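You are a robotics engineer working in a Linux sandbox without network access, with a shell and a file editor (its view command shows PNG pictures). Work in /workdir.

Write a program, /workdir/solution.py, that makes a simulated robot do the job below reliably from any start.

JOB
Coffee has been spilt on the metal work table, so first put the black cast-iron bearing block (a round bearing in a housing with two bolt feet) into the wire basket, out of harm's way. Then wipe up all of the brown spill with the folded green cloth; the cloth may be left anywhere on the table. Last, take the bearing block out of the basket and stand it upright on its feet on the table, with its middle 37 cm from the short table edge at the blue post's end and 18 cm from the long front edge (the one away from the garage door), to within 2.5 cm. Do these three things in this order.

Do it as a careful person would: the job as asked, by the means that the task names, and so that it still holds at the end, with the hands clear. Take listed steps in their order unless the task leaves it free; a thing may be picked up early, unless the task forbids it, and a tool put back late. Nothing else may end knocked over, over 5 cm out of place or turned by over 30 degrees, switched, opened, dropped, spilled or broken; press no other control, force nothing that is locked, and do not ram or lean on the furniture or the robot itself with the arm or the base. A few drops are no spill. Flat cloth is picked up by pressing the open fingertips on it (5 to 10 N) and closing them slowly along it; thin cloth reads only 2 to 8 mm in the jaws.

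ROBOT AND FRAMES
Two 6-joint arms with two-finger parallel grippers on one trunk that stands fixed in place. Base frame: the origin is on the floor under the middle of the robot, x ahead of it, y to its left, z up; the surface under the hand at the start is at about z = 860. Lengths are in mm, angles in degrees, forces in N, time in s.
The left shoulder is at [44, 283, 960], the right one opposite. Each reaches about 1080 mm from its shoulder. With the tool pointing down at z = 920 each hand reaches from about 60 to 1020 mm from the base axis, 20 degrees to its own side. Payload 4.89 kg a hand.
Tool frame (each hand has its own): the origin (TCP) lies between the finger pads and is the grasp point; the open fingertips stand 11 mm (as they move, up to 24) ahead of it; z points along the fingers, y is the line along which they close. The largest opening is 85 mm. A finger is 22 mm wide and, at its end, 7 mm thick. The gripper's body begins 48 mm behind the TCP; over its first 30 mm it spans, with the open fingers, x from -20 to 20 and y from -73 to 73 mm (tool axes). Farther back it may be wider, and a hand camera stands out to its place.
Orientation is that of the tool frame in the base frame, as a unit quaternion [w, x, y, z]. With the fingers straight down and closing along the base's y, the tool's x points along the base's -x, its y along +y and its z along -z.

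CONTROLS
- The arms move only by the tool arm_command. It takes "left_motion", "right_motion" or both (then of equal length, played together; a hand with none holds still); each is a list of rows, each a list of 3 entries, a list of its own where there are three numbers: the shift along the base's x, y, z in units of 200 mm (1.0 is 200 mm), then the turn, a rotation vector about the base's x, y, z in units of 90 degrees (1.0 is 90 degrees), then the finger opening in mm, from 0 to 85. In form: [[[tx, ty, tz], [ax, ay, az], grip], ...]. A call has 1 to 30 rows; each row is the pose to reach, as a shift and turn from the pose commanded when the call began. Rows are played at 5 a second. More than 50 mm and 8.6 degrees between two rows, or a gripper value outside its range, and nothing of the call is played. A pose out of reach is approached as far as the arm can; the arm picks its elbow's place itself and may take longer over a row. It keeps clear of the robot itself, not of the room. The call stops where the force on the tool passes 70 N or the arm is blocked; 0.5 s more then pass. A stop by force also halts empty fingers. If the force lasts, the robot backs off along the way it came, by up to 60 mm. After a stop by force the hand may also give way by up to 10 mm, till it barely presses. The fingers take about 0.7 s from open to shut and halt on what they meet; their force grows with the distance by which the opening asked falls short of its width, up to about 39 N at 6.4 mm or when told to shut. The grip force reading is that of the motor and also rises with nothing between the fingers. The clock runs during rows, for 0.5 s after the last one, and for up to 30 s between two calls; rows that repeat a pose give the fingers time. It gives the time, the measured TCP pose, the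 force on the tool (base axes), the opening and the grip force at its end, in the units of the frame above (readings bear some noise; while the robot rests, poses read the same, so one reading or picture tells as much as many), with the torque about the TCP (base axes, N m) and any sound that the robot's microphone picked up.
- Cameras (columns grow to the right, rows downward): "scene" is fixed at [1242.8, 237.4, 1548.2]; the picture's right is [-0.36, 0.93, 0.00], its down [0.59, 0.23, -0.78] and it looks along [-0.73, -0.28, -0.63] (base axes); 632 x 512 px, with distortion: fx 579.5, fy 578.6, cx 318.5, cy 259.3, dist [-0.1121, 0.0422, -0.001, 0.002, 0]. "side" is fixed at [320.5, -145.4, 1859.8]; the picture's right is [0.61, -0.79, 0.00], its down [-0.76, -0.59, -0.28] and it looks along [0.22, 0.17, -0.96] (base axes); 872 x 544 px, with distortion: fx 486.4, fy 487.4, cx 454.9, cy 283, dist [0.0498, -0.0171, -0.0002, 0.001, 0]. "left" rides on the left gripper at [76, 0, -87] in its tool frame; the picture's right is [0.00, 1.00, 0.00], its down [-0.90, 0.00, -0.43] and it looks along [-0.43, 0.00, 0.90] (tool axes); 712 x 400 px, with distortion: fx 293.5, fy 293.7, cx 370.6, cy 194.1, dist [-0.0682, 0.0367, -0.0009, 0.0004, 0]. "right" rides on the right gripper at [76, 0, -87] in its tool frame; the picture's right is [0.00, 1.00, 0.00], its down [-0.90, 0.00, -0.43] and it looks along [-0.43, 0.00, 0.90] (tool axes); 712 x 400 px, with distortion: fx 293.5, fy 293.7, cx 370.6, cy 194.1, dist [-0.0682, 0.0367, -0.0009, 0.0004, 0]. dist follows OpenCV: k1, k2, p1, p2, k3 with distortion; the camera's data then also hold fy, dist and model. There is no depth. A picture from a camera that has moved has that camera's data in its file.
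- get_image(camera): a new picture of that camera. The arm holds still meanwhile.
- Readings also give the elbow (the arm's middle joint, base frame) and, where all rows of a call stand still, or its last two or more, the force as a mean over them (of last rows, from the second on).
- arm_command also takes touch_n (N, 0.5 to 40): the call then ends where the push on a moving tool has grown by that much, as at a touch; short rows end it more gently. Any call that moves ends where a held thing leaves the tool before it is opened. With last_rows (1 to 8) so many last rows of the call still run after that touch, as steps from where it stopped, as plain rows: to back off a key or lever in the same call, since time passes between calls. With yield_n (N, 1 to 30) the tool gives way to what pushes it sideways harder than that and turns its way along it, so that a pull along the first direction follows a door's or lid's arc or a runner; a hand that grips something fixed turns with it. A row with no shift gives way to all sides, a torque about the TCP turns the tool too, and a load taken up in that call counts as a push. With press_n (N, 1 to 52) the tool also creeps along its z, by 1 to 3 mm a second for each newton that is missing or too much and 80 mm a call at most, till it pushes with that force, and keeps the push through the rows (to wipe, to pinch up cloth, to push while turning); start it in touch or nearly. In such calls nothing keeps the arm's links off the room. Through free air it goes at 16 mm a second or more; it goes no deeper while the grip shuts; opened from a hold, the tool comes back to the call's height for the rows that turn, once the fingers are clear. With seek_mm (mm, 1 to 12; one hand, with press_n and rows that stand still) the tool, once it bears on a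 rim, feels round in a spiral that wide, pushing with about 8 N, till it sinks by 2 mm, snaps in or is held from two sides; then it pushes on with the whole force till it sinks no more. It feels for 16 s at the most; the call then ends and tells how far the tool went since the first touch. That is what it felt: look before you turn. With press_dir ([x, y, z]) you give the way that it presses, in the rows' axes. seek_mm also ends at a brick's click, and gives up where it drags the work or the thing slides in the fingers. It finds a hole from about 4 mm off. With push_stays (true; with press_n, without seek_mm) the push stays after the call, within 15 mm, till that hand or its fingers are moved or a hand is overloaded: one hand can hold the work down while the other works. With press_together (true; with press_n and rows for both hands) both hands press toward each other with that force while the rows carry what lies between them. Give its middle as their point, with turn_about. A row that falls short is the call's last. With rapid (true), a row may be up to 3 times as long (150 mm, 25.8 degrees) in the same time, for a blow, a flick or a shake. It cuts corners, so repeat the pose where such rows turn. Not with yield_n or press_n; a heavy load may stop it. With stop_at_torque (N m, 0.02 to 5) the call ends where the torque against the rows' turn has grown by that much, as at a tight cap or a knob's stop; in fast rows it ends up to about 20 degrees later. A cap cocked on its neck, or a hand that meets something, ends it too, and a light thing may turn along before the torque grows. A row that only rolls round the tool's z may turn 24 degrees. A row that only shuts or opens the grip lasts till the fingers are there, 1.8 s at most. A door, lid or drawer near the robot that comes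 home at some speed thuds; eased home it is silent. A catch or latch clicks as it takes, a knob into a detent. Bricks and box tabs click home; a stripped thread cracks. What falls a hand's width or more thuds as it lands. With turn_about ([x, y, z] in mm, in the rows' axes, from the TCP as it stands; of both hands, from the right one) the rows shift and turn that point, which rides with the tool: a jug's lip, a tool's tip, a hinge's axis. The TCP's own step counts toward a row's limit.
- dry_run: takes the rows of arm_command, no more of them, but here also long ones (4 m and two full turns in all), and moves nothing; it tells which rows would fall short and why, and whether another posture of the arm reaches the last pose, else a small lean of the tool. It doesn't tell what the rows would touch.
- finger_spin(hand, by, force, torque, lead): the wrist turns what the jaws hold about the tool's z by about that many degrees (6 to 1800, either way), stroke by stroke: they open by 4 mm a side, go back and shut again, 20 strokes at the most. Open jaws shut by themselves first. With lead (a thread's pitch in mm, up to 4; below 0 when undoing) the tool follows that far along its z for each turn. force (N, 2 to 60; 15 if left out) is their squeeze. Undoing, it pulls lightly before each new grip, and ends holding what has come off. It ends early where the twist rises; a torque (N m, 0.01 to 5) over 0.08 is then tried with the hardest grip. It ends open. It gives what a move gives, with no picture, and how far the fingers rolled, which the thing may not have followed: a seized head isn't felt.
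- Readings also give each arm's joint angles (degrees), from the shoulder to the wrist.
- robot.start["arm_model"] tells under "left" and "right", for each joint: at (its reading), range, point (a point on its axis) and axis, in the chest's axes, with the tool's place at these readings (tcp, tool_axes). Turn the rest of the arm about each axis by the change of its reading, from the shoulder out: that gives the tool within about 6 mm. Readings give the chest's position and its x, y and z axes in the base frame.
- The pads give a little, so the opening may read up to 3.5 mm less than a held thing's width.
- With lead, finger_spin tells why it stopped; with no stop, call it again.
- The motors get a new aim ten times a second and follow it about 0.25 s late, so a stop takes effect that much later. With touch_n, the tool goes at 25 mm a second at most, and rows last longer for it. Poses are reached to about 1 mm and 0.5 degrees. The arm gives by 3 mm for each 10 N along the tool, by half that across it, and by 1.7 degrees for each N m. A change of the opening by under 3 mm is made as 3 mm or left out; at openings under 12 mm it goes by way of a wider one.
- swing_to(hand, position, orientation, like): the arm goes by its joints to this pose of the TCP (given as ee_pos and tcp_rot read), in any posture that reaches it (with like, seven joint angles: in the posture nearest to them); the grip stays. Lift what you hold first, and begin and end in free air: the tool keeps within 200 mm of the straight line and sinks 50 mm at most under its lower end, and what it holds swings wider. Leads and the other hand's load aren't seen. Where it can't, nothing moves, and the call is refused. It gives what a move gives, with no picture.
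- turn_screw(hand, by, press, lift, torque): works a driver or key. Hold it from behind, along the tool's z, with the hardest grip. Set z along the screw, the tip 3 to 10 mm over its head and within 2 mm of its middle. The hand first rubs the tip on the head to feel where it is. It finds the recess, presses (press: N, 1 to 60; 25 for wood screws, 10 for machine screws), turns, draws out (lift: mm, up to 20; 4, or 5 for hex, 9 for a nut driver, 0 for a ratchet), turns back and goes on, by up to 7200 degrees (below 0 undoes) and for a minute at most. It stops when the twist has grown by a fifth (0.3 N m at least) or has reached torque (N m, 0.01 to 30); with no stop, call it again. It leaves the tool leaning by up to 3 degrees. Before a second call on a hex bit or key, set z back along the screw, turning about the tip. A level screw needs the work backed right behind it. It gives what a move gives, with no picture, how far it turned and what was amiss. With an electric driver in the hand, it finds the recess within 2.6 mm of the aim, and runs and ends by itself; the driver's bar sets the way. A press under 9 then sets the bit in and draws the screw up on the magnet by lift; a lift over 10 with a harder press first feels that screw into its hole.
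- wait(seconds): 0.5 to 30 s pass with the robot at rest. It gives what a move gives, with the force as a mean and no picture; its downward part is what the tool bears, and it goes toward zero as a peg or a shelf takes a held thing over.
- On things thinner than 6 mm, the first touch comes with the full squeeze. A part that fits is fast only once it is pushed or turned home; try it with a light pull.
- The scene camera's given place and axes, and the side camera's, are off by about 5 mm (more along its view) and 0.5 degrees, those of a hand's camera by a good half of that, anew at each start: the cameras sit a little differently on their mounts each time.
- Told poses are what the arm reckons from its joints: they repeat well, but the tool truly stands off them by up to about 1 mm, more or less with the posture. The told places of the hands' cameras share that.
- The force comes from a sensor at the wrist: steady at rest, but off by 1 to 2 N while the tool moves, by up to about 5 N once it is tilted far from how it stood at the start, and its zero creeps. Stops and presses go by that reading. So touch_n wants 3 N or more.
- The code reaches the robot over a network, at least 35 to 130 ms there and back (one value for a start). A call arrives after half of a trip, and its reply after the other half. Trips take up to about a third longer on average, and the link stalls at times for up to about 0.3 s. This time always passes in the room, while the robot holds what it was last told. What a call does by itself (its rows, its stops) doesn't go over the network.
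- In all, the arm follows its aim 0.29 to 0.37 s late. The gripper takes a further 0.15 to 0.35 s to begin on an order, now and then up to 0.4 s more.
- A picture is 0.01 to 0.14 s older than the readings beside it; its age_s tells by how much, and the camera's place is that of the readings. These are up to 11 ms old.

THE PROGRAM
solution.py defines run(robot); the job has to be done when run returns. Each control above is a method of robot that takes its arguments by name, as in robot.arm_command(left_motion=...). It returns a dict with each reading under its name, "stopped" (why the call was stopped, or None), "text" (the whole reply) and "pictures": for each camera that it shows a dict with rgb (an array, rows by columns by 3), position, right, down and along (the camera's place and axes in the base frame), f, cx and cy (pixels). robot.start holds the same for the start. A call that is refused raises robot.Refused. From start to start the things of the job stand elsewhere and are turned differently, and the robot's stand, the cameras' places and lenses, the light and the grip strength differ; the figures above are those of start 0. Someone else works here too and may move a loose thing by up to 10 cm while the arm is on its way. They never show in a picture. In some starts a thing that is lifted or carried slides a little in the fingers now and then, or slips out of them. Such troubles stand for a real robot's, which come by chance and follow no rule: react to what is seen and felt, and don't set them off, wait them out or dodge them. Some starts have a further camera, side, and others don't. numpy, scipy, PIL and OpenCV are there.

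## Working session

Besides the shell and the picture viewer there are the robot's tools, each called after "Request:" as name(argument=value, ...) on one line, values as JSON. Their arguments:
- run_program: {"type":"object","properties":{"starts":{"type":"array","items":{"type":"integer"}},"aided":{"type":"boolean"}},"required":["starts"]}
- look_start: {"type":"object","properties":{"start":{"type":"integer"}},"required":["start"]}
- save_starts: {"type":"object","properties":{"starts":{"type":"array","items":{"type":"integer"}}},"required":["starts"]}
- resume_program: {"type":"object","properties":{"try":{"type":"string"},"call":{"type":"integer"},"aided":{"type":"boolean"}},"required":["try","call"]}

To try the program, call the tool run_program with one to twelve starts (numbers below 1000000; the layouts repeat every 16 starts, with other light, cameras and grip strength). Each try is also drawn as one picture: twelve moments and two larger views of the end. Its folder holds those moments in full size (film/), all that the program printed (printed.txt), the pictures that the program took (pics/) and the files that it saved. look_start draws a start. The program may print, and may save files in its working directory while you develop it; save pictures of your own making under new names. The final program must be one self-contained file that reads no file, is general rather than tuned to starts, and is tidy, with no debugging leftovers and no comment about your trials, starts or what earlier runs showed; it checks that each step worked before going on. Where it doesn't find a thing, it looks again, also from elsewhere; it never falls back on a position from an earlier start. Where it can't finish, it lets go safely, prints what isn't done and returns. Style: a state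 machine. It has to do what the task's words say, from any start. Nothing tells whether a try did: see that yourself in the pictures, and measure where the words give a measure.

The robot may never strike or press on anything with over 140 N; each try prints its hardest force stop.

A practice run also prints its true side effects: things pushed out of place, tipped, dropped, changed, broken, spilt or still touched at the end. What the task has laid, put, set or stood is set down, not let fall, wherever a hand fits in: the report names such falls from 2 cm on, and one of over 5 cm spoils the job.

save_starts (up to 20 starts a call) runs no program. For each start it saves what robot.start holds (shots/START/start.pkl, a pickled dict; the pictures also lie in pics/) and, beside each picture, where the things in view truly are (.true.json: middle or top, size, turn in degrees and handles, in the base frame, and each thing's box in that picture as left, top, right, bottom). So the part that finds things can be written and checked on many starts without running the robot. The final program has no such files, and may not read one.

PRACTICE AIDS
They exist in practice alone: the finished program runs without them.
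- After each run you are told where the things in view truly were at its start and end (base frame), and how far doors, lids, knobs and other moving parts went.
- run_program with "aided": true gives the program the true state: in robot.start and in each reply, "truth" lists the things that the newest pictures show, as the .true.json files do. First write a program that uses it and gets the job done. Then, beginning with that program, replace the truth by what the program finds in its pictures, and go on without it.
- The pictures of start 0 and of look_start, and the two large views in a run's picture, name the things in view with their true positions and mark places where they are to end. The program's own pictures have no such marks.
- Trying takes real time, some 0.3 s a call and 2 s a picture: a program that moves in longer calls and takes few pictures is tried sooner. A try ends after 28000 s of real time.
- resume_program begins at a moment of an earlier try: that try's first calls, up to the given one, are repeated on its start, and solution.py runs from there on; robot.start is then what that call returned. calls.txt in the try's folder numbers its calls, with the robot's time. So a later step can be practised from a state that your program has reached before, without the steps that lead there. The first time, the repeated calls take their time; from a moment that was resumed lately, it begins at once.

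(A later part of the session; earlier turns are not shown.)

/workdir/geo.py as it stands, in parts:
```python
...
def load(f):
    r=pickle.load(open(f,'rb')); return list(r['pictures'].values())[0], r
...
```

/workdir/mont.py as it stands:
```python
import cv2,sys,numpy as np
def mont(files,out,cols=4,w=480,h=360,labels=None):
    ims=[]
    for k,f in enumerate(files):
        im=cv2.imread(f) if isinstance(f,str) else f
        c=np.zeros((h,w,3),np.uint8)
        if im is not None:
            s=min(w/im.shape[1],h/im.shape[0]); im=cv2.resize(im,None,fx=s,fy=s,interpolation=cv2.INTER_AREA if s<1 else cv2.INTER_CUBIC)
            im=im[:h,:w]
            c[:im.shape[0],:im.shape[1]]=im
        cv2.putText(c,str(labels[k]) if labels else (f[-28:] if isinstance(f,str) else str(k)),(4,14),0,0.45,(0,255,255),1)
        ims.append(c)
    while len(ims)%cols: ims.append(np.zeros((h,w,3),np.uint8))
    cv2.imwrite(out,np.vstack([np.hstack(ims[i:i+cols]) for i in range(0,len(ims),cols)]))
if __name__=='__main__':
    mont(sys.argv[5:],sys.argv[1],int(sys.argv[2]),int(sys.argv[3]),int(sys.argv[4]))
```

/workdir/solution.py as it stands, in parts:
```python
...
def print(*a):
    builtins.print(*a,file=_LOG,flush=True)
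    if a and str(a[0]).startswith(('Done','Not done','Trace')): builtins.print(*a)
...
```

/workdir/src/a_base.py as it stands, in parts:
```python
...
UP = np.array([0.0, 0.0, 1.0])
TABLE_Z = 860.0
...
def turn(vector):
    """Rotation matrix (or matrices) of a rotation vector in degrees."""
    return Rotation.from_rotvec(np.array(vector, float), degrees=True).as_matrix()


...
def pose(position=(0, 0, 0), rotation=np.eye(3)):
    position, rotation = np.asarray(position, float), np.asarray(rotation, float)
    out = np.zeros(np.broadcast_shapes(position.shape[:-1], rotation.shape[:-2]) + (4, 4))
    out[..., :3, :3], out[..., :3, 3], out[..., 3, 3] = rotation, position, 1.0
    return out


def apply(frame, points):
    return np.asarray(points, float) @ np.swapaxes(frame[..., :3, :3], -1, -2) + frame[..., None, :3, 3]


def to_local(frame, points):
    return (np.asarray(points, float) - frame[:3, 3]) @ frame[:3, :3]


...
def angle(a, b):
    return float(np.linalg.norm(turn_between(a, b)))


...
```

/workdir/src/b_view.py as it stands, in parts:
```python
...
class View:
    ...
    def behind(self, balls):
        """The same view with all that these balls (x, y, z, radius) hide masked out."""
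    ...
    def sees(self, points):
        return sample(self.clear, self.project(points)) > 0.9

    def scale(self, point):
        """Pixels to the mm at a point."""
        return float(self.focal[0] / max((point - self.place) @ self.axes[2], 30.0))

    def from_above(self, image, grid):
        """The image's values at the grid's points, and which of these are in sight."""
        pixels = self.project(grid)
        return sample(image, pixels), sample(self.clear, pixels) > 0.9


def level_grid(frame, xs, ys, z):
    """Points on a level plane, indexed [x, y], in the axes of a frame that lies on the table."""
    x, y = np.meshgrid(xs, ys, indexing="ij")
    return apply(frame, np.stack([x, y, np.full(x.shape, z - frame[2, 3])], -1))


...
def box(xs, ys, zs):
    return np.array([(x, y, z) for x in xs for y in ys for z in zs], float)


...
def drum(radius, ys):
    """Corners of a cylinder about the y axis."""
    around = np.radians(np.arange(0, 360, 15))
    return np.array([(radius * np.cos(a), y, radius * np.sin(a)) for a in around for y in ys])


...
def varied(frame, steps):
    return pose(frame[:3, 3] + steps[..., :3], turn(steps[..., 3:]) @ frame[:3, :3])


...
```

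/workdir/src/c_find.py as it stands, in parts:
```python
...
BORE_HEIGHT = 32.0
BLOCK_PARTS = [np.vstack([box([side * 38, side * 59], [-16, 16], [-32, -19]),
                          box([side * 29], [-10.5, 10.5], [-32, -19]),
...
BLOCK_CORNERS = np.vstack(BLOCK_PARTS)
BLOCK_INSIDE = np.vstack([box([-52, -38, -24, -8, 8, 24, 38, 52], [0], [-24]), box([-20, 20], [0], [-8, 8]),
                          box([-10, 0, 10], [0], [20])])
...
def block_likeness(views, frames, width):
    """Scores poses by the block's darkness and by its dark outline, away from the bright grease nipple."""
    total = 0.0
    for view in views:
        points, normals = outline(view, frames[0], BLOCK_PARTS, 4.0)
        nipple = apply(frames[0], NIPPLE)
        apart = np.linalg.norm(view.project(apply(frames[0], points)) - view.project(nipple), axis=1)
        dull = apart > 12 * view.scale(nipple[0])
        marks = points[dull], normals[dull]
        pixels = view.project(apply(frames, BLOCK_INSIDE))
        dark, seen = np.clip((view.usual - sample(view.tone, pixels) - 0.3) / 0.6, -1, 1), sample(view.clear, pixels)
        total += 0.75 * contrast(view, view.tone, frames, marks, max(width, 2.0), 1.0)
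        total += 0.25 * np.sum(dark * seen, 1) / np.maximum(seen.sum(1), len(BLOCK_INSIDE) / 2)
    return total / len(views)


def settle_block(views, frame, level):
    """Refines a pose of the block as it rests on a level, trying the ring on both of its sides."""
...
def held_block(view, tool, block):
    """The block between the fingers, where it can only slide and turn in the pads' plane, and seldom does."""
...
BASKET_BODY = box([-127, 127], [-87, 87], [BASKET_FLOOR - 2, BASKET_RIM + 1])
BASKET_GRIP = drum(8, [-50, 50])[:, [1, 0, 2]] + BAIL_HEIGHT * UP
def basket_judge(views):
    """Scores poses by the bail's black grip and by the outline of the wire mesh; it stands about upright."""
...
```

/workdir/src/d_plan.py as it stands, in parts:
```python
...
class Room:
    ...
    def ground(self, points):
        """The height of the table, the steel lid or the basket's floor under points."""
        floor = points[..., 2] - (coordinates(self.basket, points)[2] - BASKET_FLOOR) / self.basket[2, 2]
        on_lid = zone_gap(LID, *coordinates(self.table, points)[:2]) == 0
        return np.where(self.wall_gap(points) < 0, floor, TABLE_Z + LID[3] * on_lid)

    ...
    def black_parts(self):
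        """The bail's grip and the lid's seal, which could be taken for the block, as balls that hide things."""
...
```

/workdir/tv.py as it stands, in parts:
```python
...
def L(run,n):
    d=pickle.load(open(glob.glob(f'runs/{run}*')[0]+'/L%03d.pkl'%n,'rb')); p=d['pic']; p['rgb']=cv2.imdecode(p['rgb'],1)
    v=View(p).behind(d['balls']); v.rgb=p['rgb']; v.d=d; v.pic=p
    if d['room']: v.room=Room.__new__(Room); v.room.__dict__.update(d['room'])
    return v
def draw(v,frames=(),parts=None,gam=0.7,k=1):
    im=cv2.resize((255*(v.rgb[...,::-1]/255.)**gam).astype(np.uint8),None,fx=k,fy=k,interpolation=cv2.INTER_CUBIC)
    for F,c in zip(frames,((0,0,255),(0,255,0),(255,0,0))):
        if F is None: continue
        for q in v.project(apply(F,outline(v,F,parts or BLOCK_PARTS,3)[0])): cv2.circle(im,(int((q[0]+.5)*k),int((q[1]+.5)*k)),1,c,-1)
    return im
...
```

View /workdir/v/a.png

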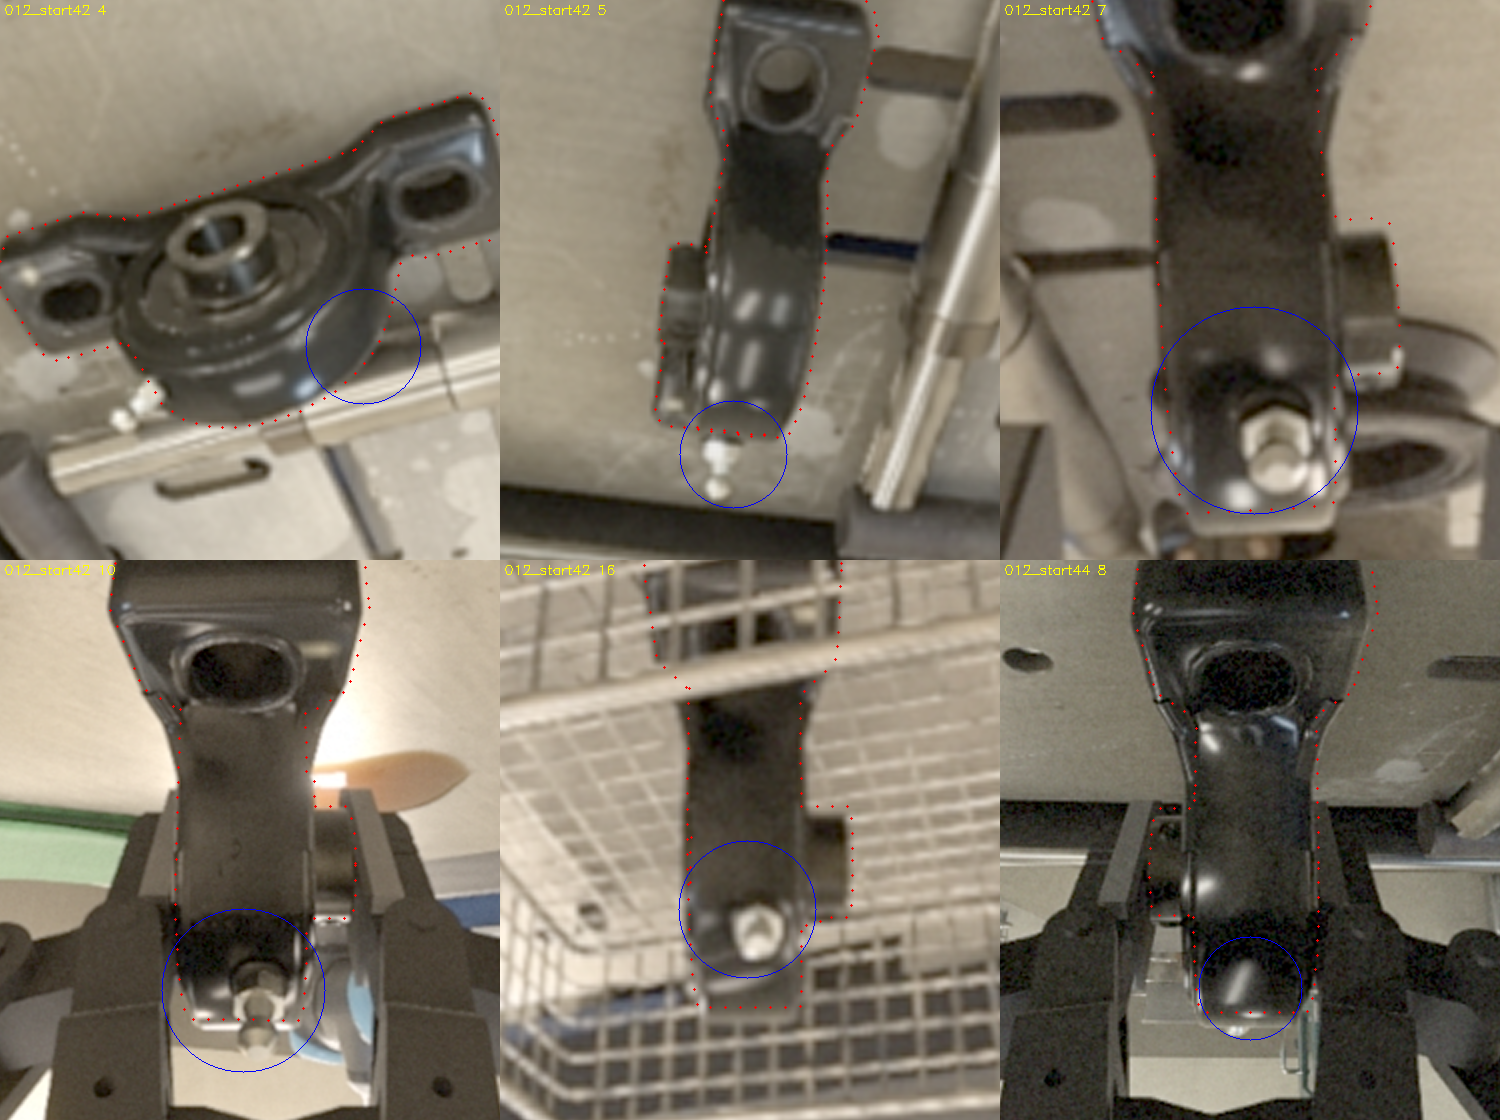

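```bash
cd /workdir && python3 - <<'E'
p='src/c_find.py'; s=open(p).read()
s=s.replace('''        dull = apart > 12 * view.scale(nipple[0])
''','''        dull = (apart > 12 * view.scale(nipple[0])) | (view.scale(nipple[0]) < view.scale(frames[0, :3, 3]))
''')
open(p,'w').write(s)
E
cat > cal.py <<'E'
exec(open('tv.py').read())
import sys
D=[]
for r in sorted(glob.glob('runs/012_*')):
    r=r.split('/')[1]; cnt={}
    for n in range(min(60,len(glob.glob('runs/%s/L*.pkl'%r)))):
        d=pickle.load(open('runs/%s/L%03d.pkl'%(r,n),'rb')); t=d['truth'].get('black')
        if t is None or 'pillow' not in t['name'] or t['tilt']>0 or d['block'] is None or d['state'] not in('pick','carry','let_go','locate') or d['room'] is None: continue
        if np.linalg.norm(d['pic']['position']-t['centre'])>330 or np.linalg.norm(d['block'][:3,3]-t['centre'])>15: continue
        cnt[d['state']]=cnt.get(d['state'],0)+1
        if cnt[d['state']]>3: continue
        v=L(r,n); v=v.behind(v.room.black_parts()); del v.colour,v.pale,v.calm,v.rgb,v.pic; v.d['pic']=None
        F=pose(np.array(t['centre'],float)-[0,0,1],turn(t['yaw']*UP))
        if F[:3,0]@d['block'][:3,0]<0: F=F@pose(rotation=turn(180*UP))
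        D.append((r,n,v,F))
print(len(D))
P=dict(sole=-32,top=-19,end=61.5,cx=59,hw=16,ew=12.5,R=29,cz=0,y0=-10.5,y1=9.5,rr=11,ry=19.5,rz=0,nx=38)
def model(P):
    global BLOCK_PARTS
    zs=[P['sole'],P['top']]
    BLOCK_PARTS=[np.vstack([box([s*P['nx'],s*P['cx']],[-P['hw'],P['hw']],zs),box([s*29],[-10.5,10.5],zs),box([s*P['end']],[-P['ew'],P['ew']],zs)]) for s in(-1,1)]
    BLOCK_PARTS+=[np.vstack([drum(P['R'],[P['y0'],P['y1']])+P['cz']*UP,box([-35,35],[P['y0'],P['y1']],[P['sole'],-20])]),drum(P['rr'],[0,P['ry']])+P['rz']*UP]
def score(P):
    model(P); return np.mean([block_likeness([v],F[None],2.0)[0] for r,n,v,F in D])
if __name__=='__main__':
  best=score(P); print(best)
  for step in (1.0,1.0,0.5):
    for k in P:
        for sg in (1,-1):
            while True:
                Q=dict(P); Q[k]+=sg*step; s=score(Q)
                if s>best+3e-4: best,P=s,Q
                else: break
    print(round(best,3),P)
E
time python3 cal.py
```

```text
78
0.6608252187709197
0.753 {'sole': -29.0, 'top': -17.0, 'end': 61.5, 'cx': 58.0, 'hw': 16, 'ew': 12.5, 'R': 30.0, 'cz': 0, 'y0': -10.5, 'y1': 10.5, 'rr': 10.0, 'ry': 19.5, 'rz': 1.0, 'nx': 38}
0.753 {'sole': -29.0, 'top': -17.0, 'end': 61.5, 'cx': 58.0, 'hw': 16, 'ew': 12.5, 'R': 30.0, 'cz': 0, 'y0': -10.5, 'y1': 10.5, 'rr': 10.0, 'ry': 19.5, 'rz': 1.0, 'nx': 38}
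0.758 {'sole': -29.5, 'top': -17.5, 'end': 61.5, 'cx': 57.5, 'hw': 16, 'ew': 12.5, 'R': 30.0, 'cz': 0, 'y0': -10.5, 'y1': 10.5, 'rr': 10.5, 'ry': 19.5, 'rz': 1.5, 'nx': 37.5}
real	0m9.157s
user	0m8.370s
sys	0m0.777s
```

```bash
cd /workdir && python3 - <<'E'
p='src/c_find.py'; s=open(p).read()
a=s.index("BLOCK_PARTS = ["); b=s.index("BLOCK_INSIDE")
s=s[:a]+'''FOOT = (-29.5, -17.5)
BLOCK_PARTS = [np.vstack([box([side * 37.5, side * 57.5], [-16, 16], FOOT), box([side * 29], [-10.5, 10.5], FOOT),
                          box([side * 61.5], [-12.5, 12.5], FOOT)]) for side in (-1, 1)]
BLOCK_PARTS += [np.vstack([drum(30, [-10.5, 10.5]), box([-35, 35], [-10.5, 10.5], [FOOT[0], -20])]),
                drum(10.5, [0, 19.5]) + UP]
BLOCK_CORNERS = np.vstack(BLOCK_PARTS + [box([-59, 59], [-14, 14], [-BORE_HEIGHT])])
'''+s[b:]
open(p,'w').write(s)
E
cat > t1.py <<'E'
exec(open('cal.py').read().split("P=dict(")[0])
R={}
rng=np.random.default_rng(1)
for r,n,v,F in D:
    st=v.d['state']; side='nip' if to_local(F,v.place)[0]<0 else 'far'
    def err(G): return list(to_local(F,G[:3,3]))+[angle(F,G)]
    if st=='carry':
        G,s=held_block(v,v.d['tool'],F); R.setdefault(('held',side),[]).append(err(G)+[s])
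        S=F@pose([0,0,9],turn([0,rng.choice([-8,8]),0])); G,s=held_block(v,v.d['tool'],S); R.setdefault(('held-slid',side),[]).append(err(G)+[s])
    else:
        G,s=settle_block([v],varied(F,rng.standard_normal(6)*[2,2,0,1,1,1]),float(v.room.ground(F[:3,3]))); R.setdefault((st,side),[]).append(err(G)+[s])
for k in sorted(R): a=np.array(R[k]); print(k,len(a),'mean',a.mean(0).round(2),'maxabs',np.abs(a).max(0).round(1)[:4],'min score %.2f'%a[:,4].min())
E
time python3 t1.py
```

```text
78
('held', 'far') 21 mean [-0.13 -0.01 -0.39  0.61  0.8 ] maxabs [3.  0.  3.2 2. ] min score 0.59
('held', 'nip') 3 mean [ 0.2  -0.    0.4   0.12  0.89] maxabs [0.3 0.  0.7 0.3] min score 0.79
('held-slid', 'far') 21 mean [ 0.29 -0.01  1.05  3.35  0.71] maxabs [3.1 0.1 6.3 9. ] min score 0.52
('held-slid', 'nip') 3 mean [-1.56 -0.02  2.78  5.18  0.81] maxabs [3.5 0.  6.4 9.3] min score 0.70
('let_go', 'far') 14 mean [ 0.5  -0.11  0.42  1.22  0.81] maxabs [2.6 1.3 2.2 2.1] min score 0.69
('let_go', 'nip') 1 mean [-0.11 -2.45  0.8   3.24  0.7 ] maxabs [0.1 2.5 0.8 3.2] min score 0.70
('locate', 'far') 9 mean [-0.5   0.16 -0.49 20.71  0.83] maxabs [  1.9   1.9   2.9 179.5] min score 0.76
('locate', 'nip') 8 mean [ 0.08 -0.83  0.46 23.84  0.81] maxabs [  3.8   2.1   3.7 178.8] min score 0.70
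('pick', 'far') 20 mean [ 1.05 -0.06  0.61  1.74  0.8 ] maxabs [3.7 1.4 2.1 2.5] min score 0.68
('pick', 'nip') 2 mean [ 0.37 -2.    0.74  2.62  0.7 ] maxabs [0.7 2.2 1.2 3.5] min score 0.69
real	0m8.964s
user	0m8.325s
sys	0m0.637s
```

```bash
cd /workdir && grep -n "find_basket\|look .* right" runs/012_start0/log.txt | grep -B3 " 0.3[0-9]$" | cut -c1-80 | head; cat > t1.py <<'E'
exec(open('tv.py').read())
ims=[];lab=[]
for n in (46,47,48,49):
    v=L('012_start0',n); im=draw(v,[v.room.basket],[BASKET_BODY,BASKET_GRIP]); im[v.clear<.5]//=2; ims.append(im); lab.append(str(n))
    print(n,basket_judge([v])(v.room.basket[None],2.0), v.sees(v.room.basket[:3,3]+192*UP))
mont(ims,'v/a.png',2,712,400,lab)
E
python3 t1.py
```

```text
216:   look 45 right black [553, -278, 907] y-138.0 t0 wire  [549, -279, 960] y-
224:   look 46 right black [553, -278, 907] y-138.0 t0 wire  [549, -279, 960] y-
226:   look 47 right black [553, -278, 907] y-138.0 t0 wire  [549, -279, 960] y-
232:      find_basket [ 849 -106  861] yaw -3 tilt 5 roll -2 0.38
--
299:   look 61 right black [553, -278, 907] y-138.0 t0 wire  [549, -279, 960] y-
307:   look 62 right black [553, -278, 907] y-138.0 t0 wire  [549, -279, 960] y-
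309:   look 63 right black [553, -278, 907] y-138.0 t0 wire  [549, -279, 960] y-
315:      find_basket [ 846 -106  866] yaw -2 tilt 2 roll -2 0.35
--
46 [0.76831153] True
47 [0.79674362] True
48 [0.36092625] False
49 [0.34899664] False
```

View /workdir/v/a.png

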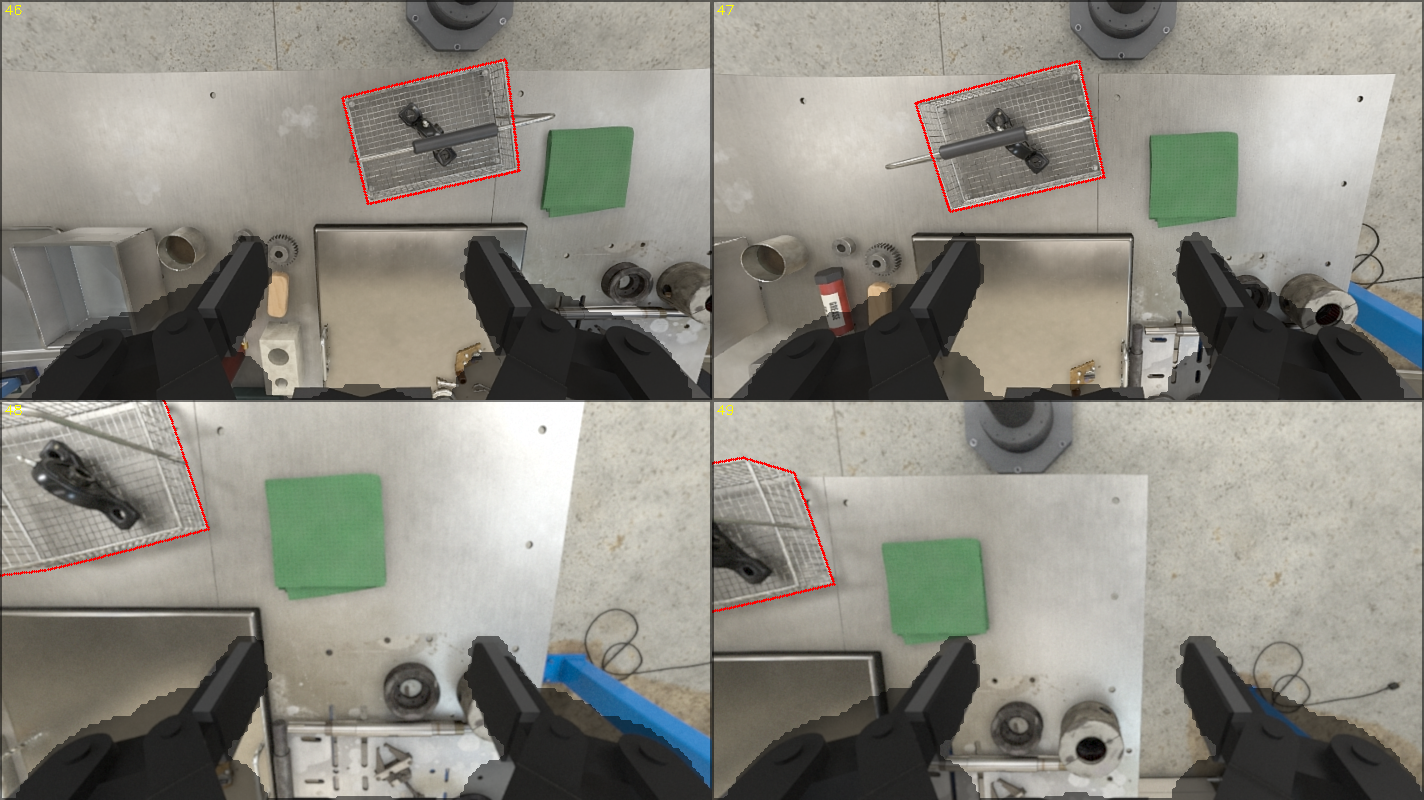

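```bash
cd /workdir && cat > wp.py <<'E'
exec(open('tv.py').read())
import sys
ims=[];lab=[]
for r in sorted(glob.glob('runs/%s_*'%sys.argv[1])):
    r=r.split('/')[1]; last=None
    for n in range(len(glob.glob('runs/%s/L*.pkl'%r))):
        d=pickle.load(open('runs/%s/L%03d.pkl'%(r,n),'rb'))
        if d['state']=='inspect' and d['cam']=='left': last=n
    if last is None: continue
    for n in (2,last):
        v=L(r,n); t=L(r,last).room.table
        g=level_grid(t,np.arange(330,0,-1.0),np.arange(-100,-500,-1.0),TABLE_Z)
        c=v.from_above(v.rgb[...,::-1].astype(np.float32),g)[0]; m=np.median(c.reshape(-1,3),0)
        ims.append(np.clip((c/m-1)*330+150,0,255).astype(np.uint8)); lab.append('%s %d'%(r[4:],n))
mont(ims,'v/a.png',4,400,330,lab)
E
python3 wp.py 012
```

```text
(no output)
```

View /workdir/v/a.png

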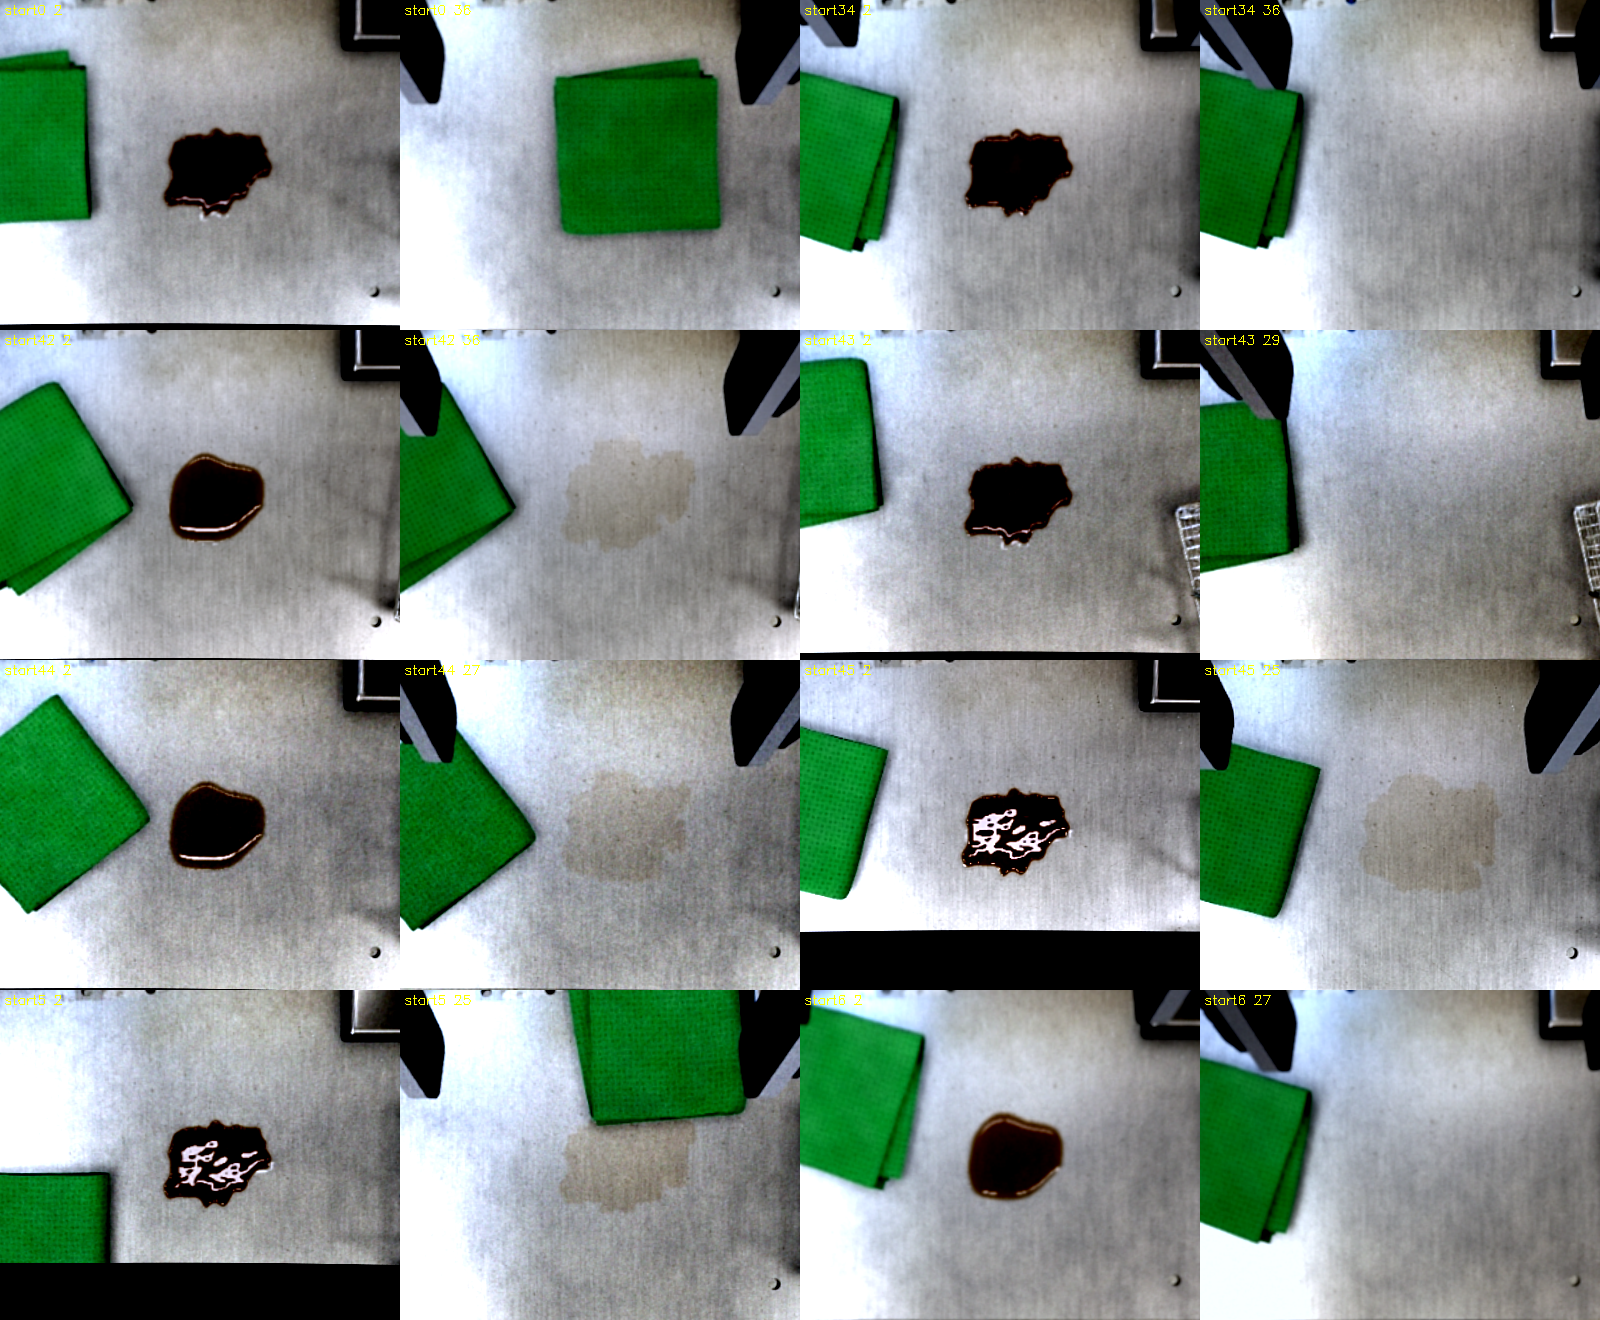

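```bash
cd /workdir && cat > t1.py <<'E'
exec(open('tv.py').read())
ims=[];lab=[]
for r in ('012_start44','012_start45'):
    N=len(glob.glob('runs/%s/L*.pkl'%r)); t=L(r,N-1).room.table
    g=level_grid(t,np.arange(330,0,-1.0),np.arange(-100,-500,-1.0),TABLE_Z); k=0
    for n in range(20,N):
        v=L(r,n)
        if v.d['state'] in('inspect','locate','pick','let_go') and v.sees(apply(t,[[160,-290,0]])[0]) and (k or v.d['state']=='inspect'):
            k+=1
            c,seen=v.from_above(v.rgb[...,::-1].astype(np.float32),g); m=np.median(c[seen],0)
            ims.append(np.clip((c/m-1)*330+150,0,255).astype(np.uint8)); lab.append('%s %d %s'%(r[4:],n,v.d['state']))
mont(ims,'v/a.png',5,320,264,lab)
E
python3 t1.py
```

```text
(no output)
```

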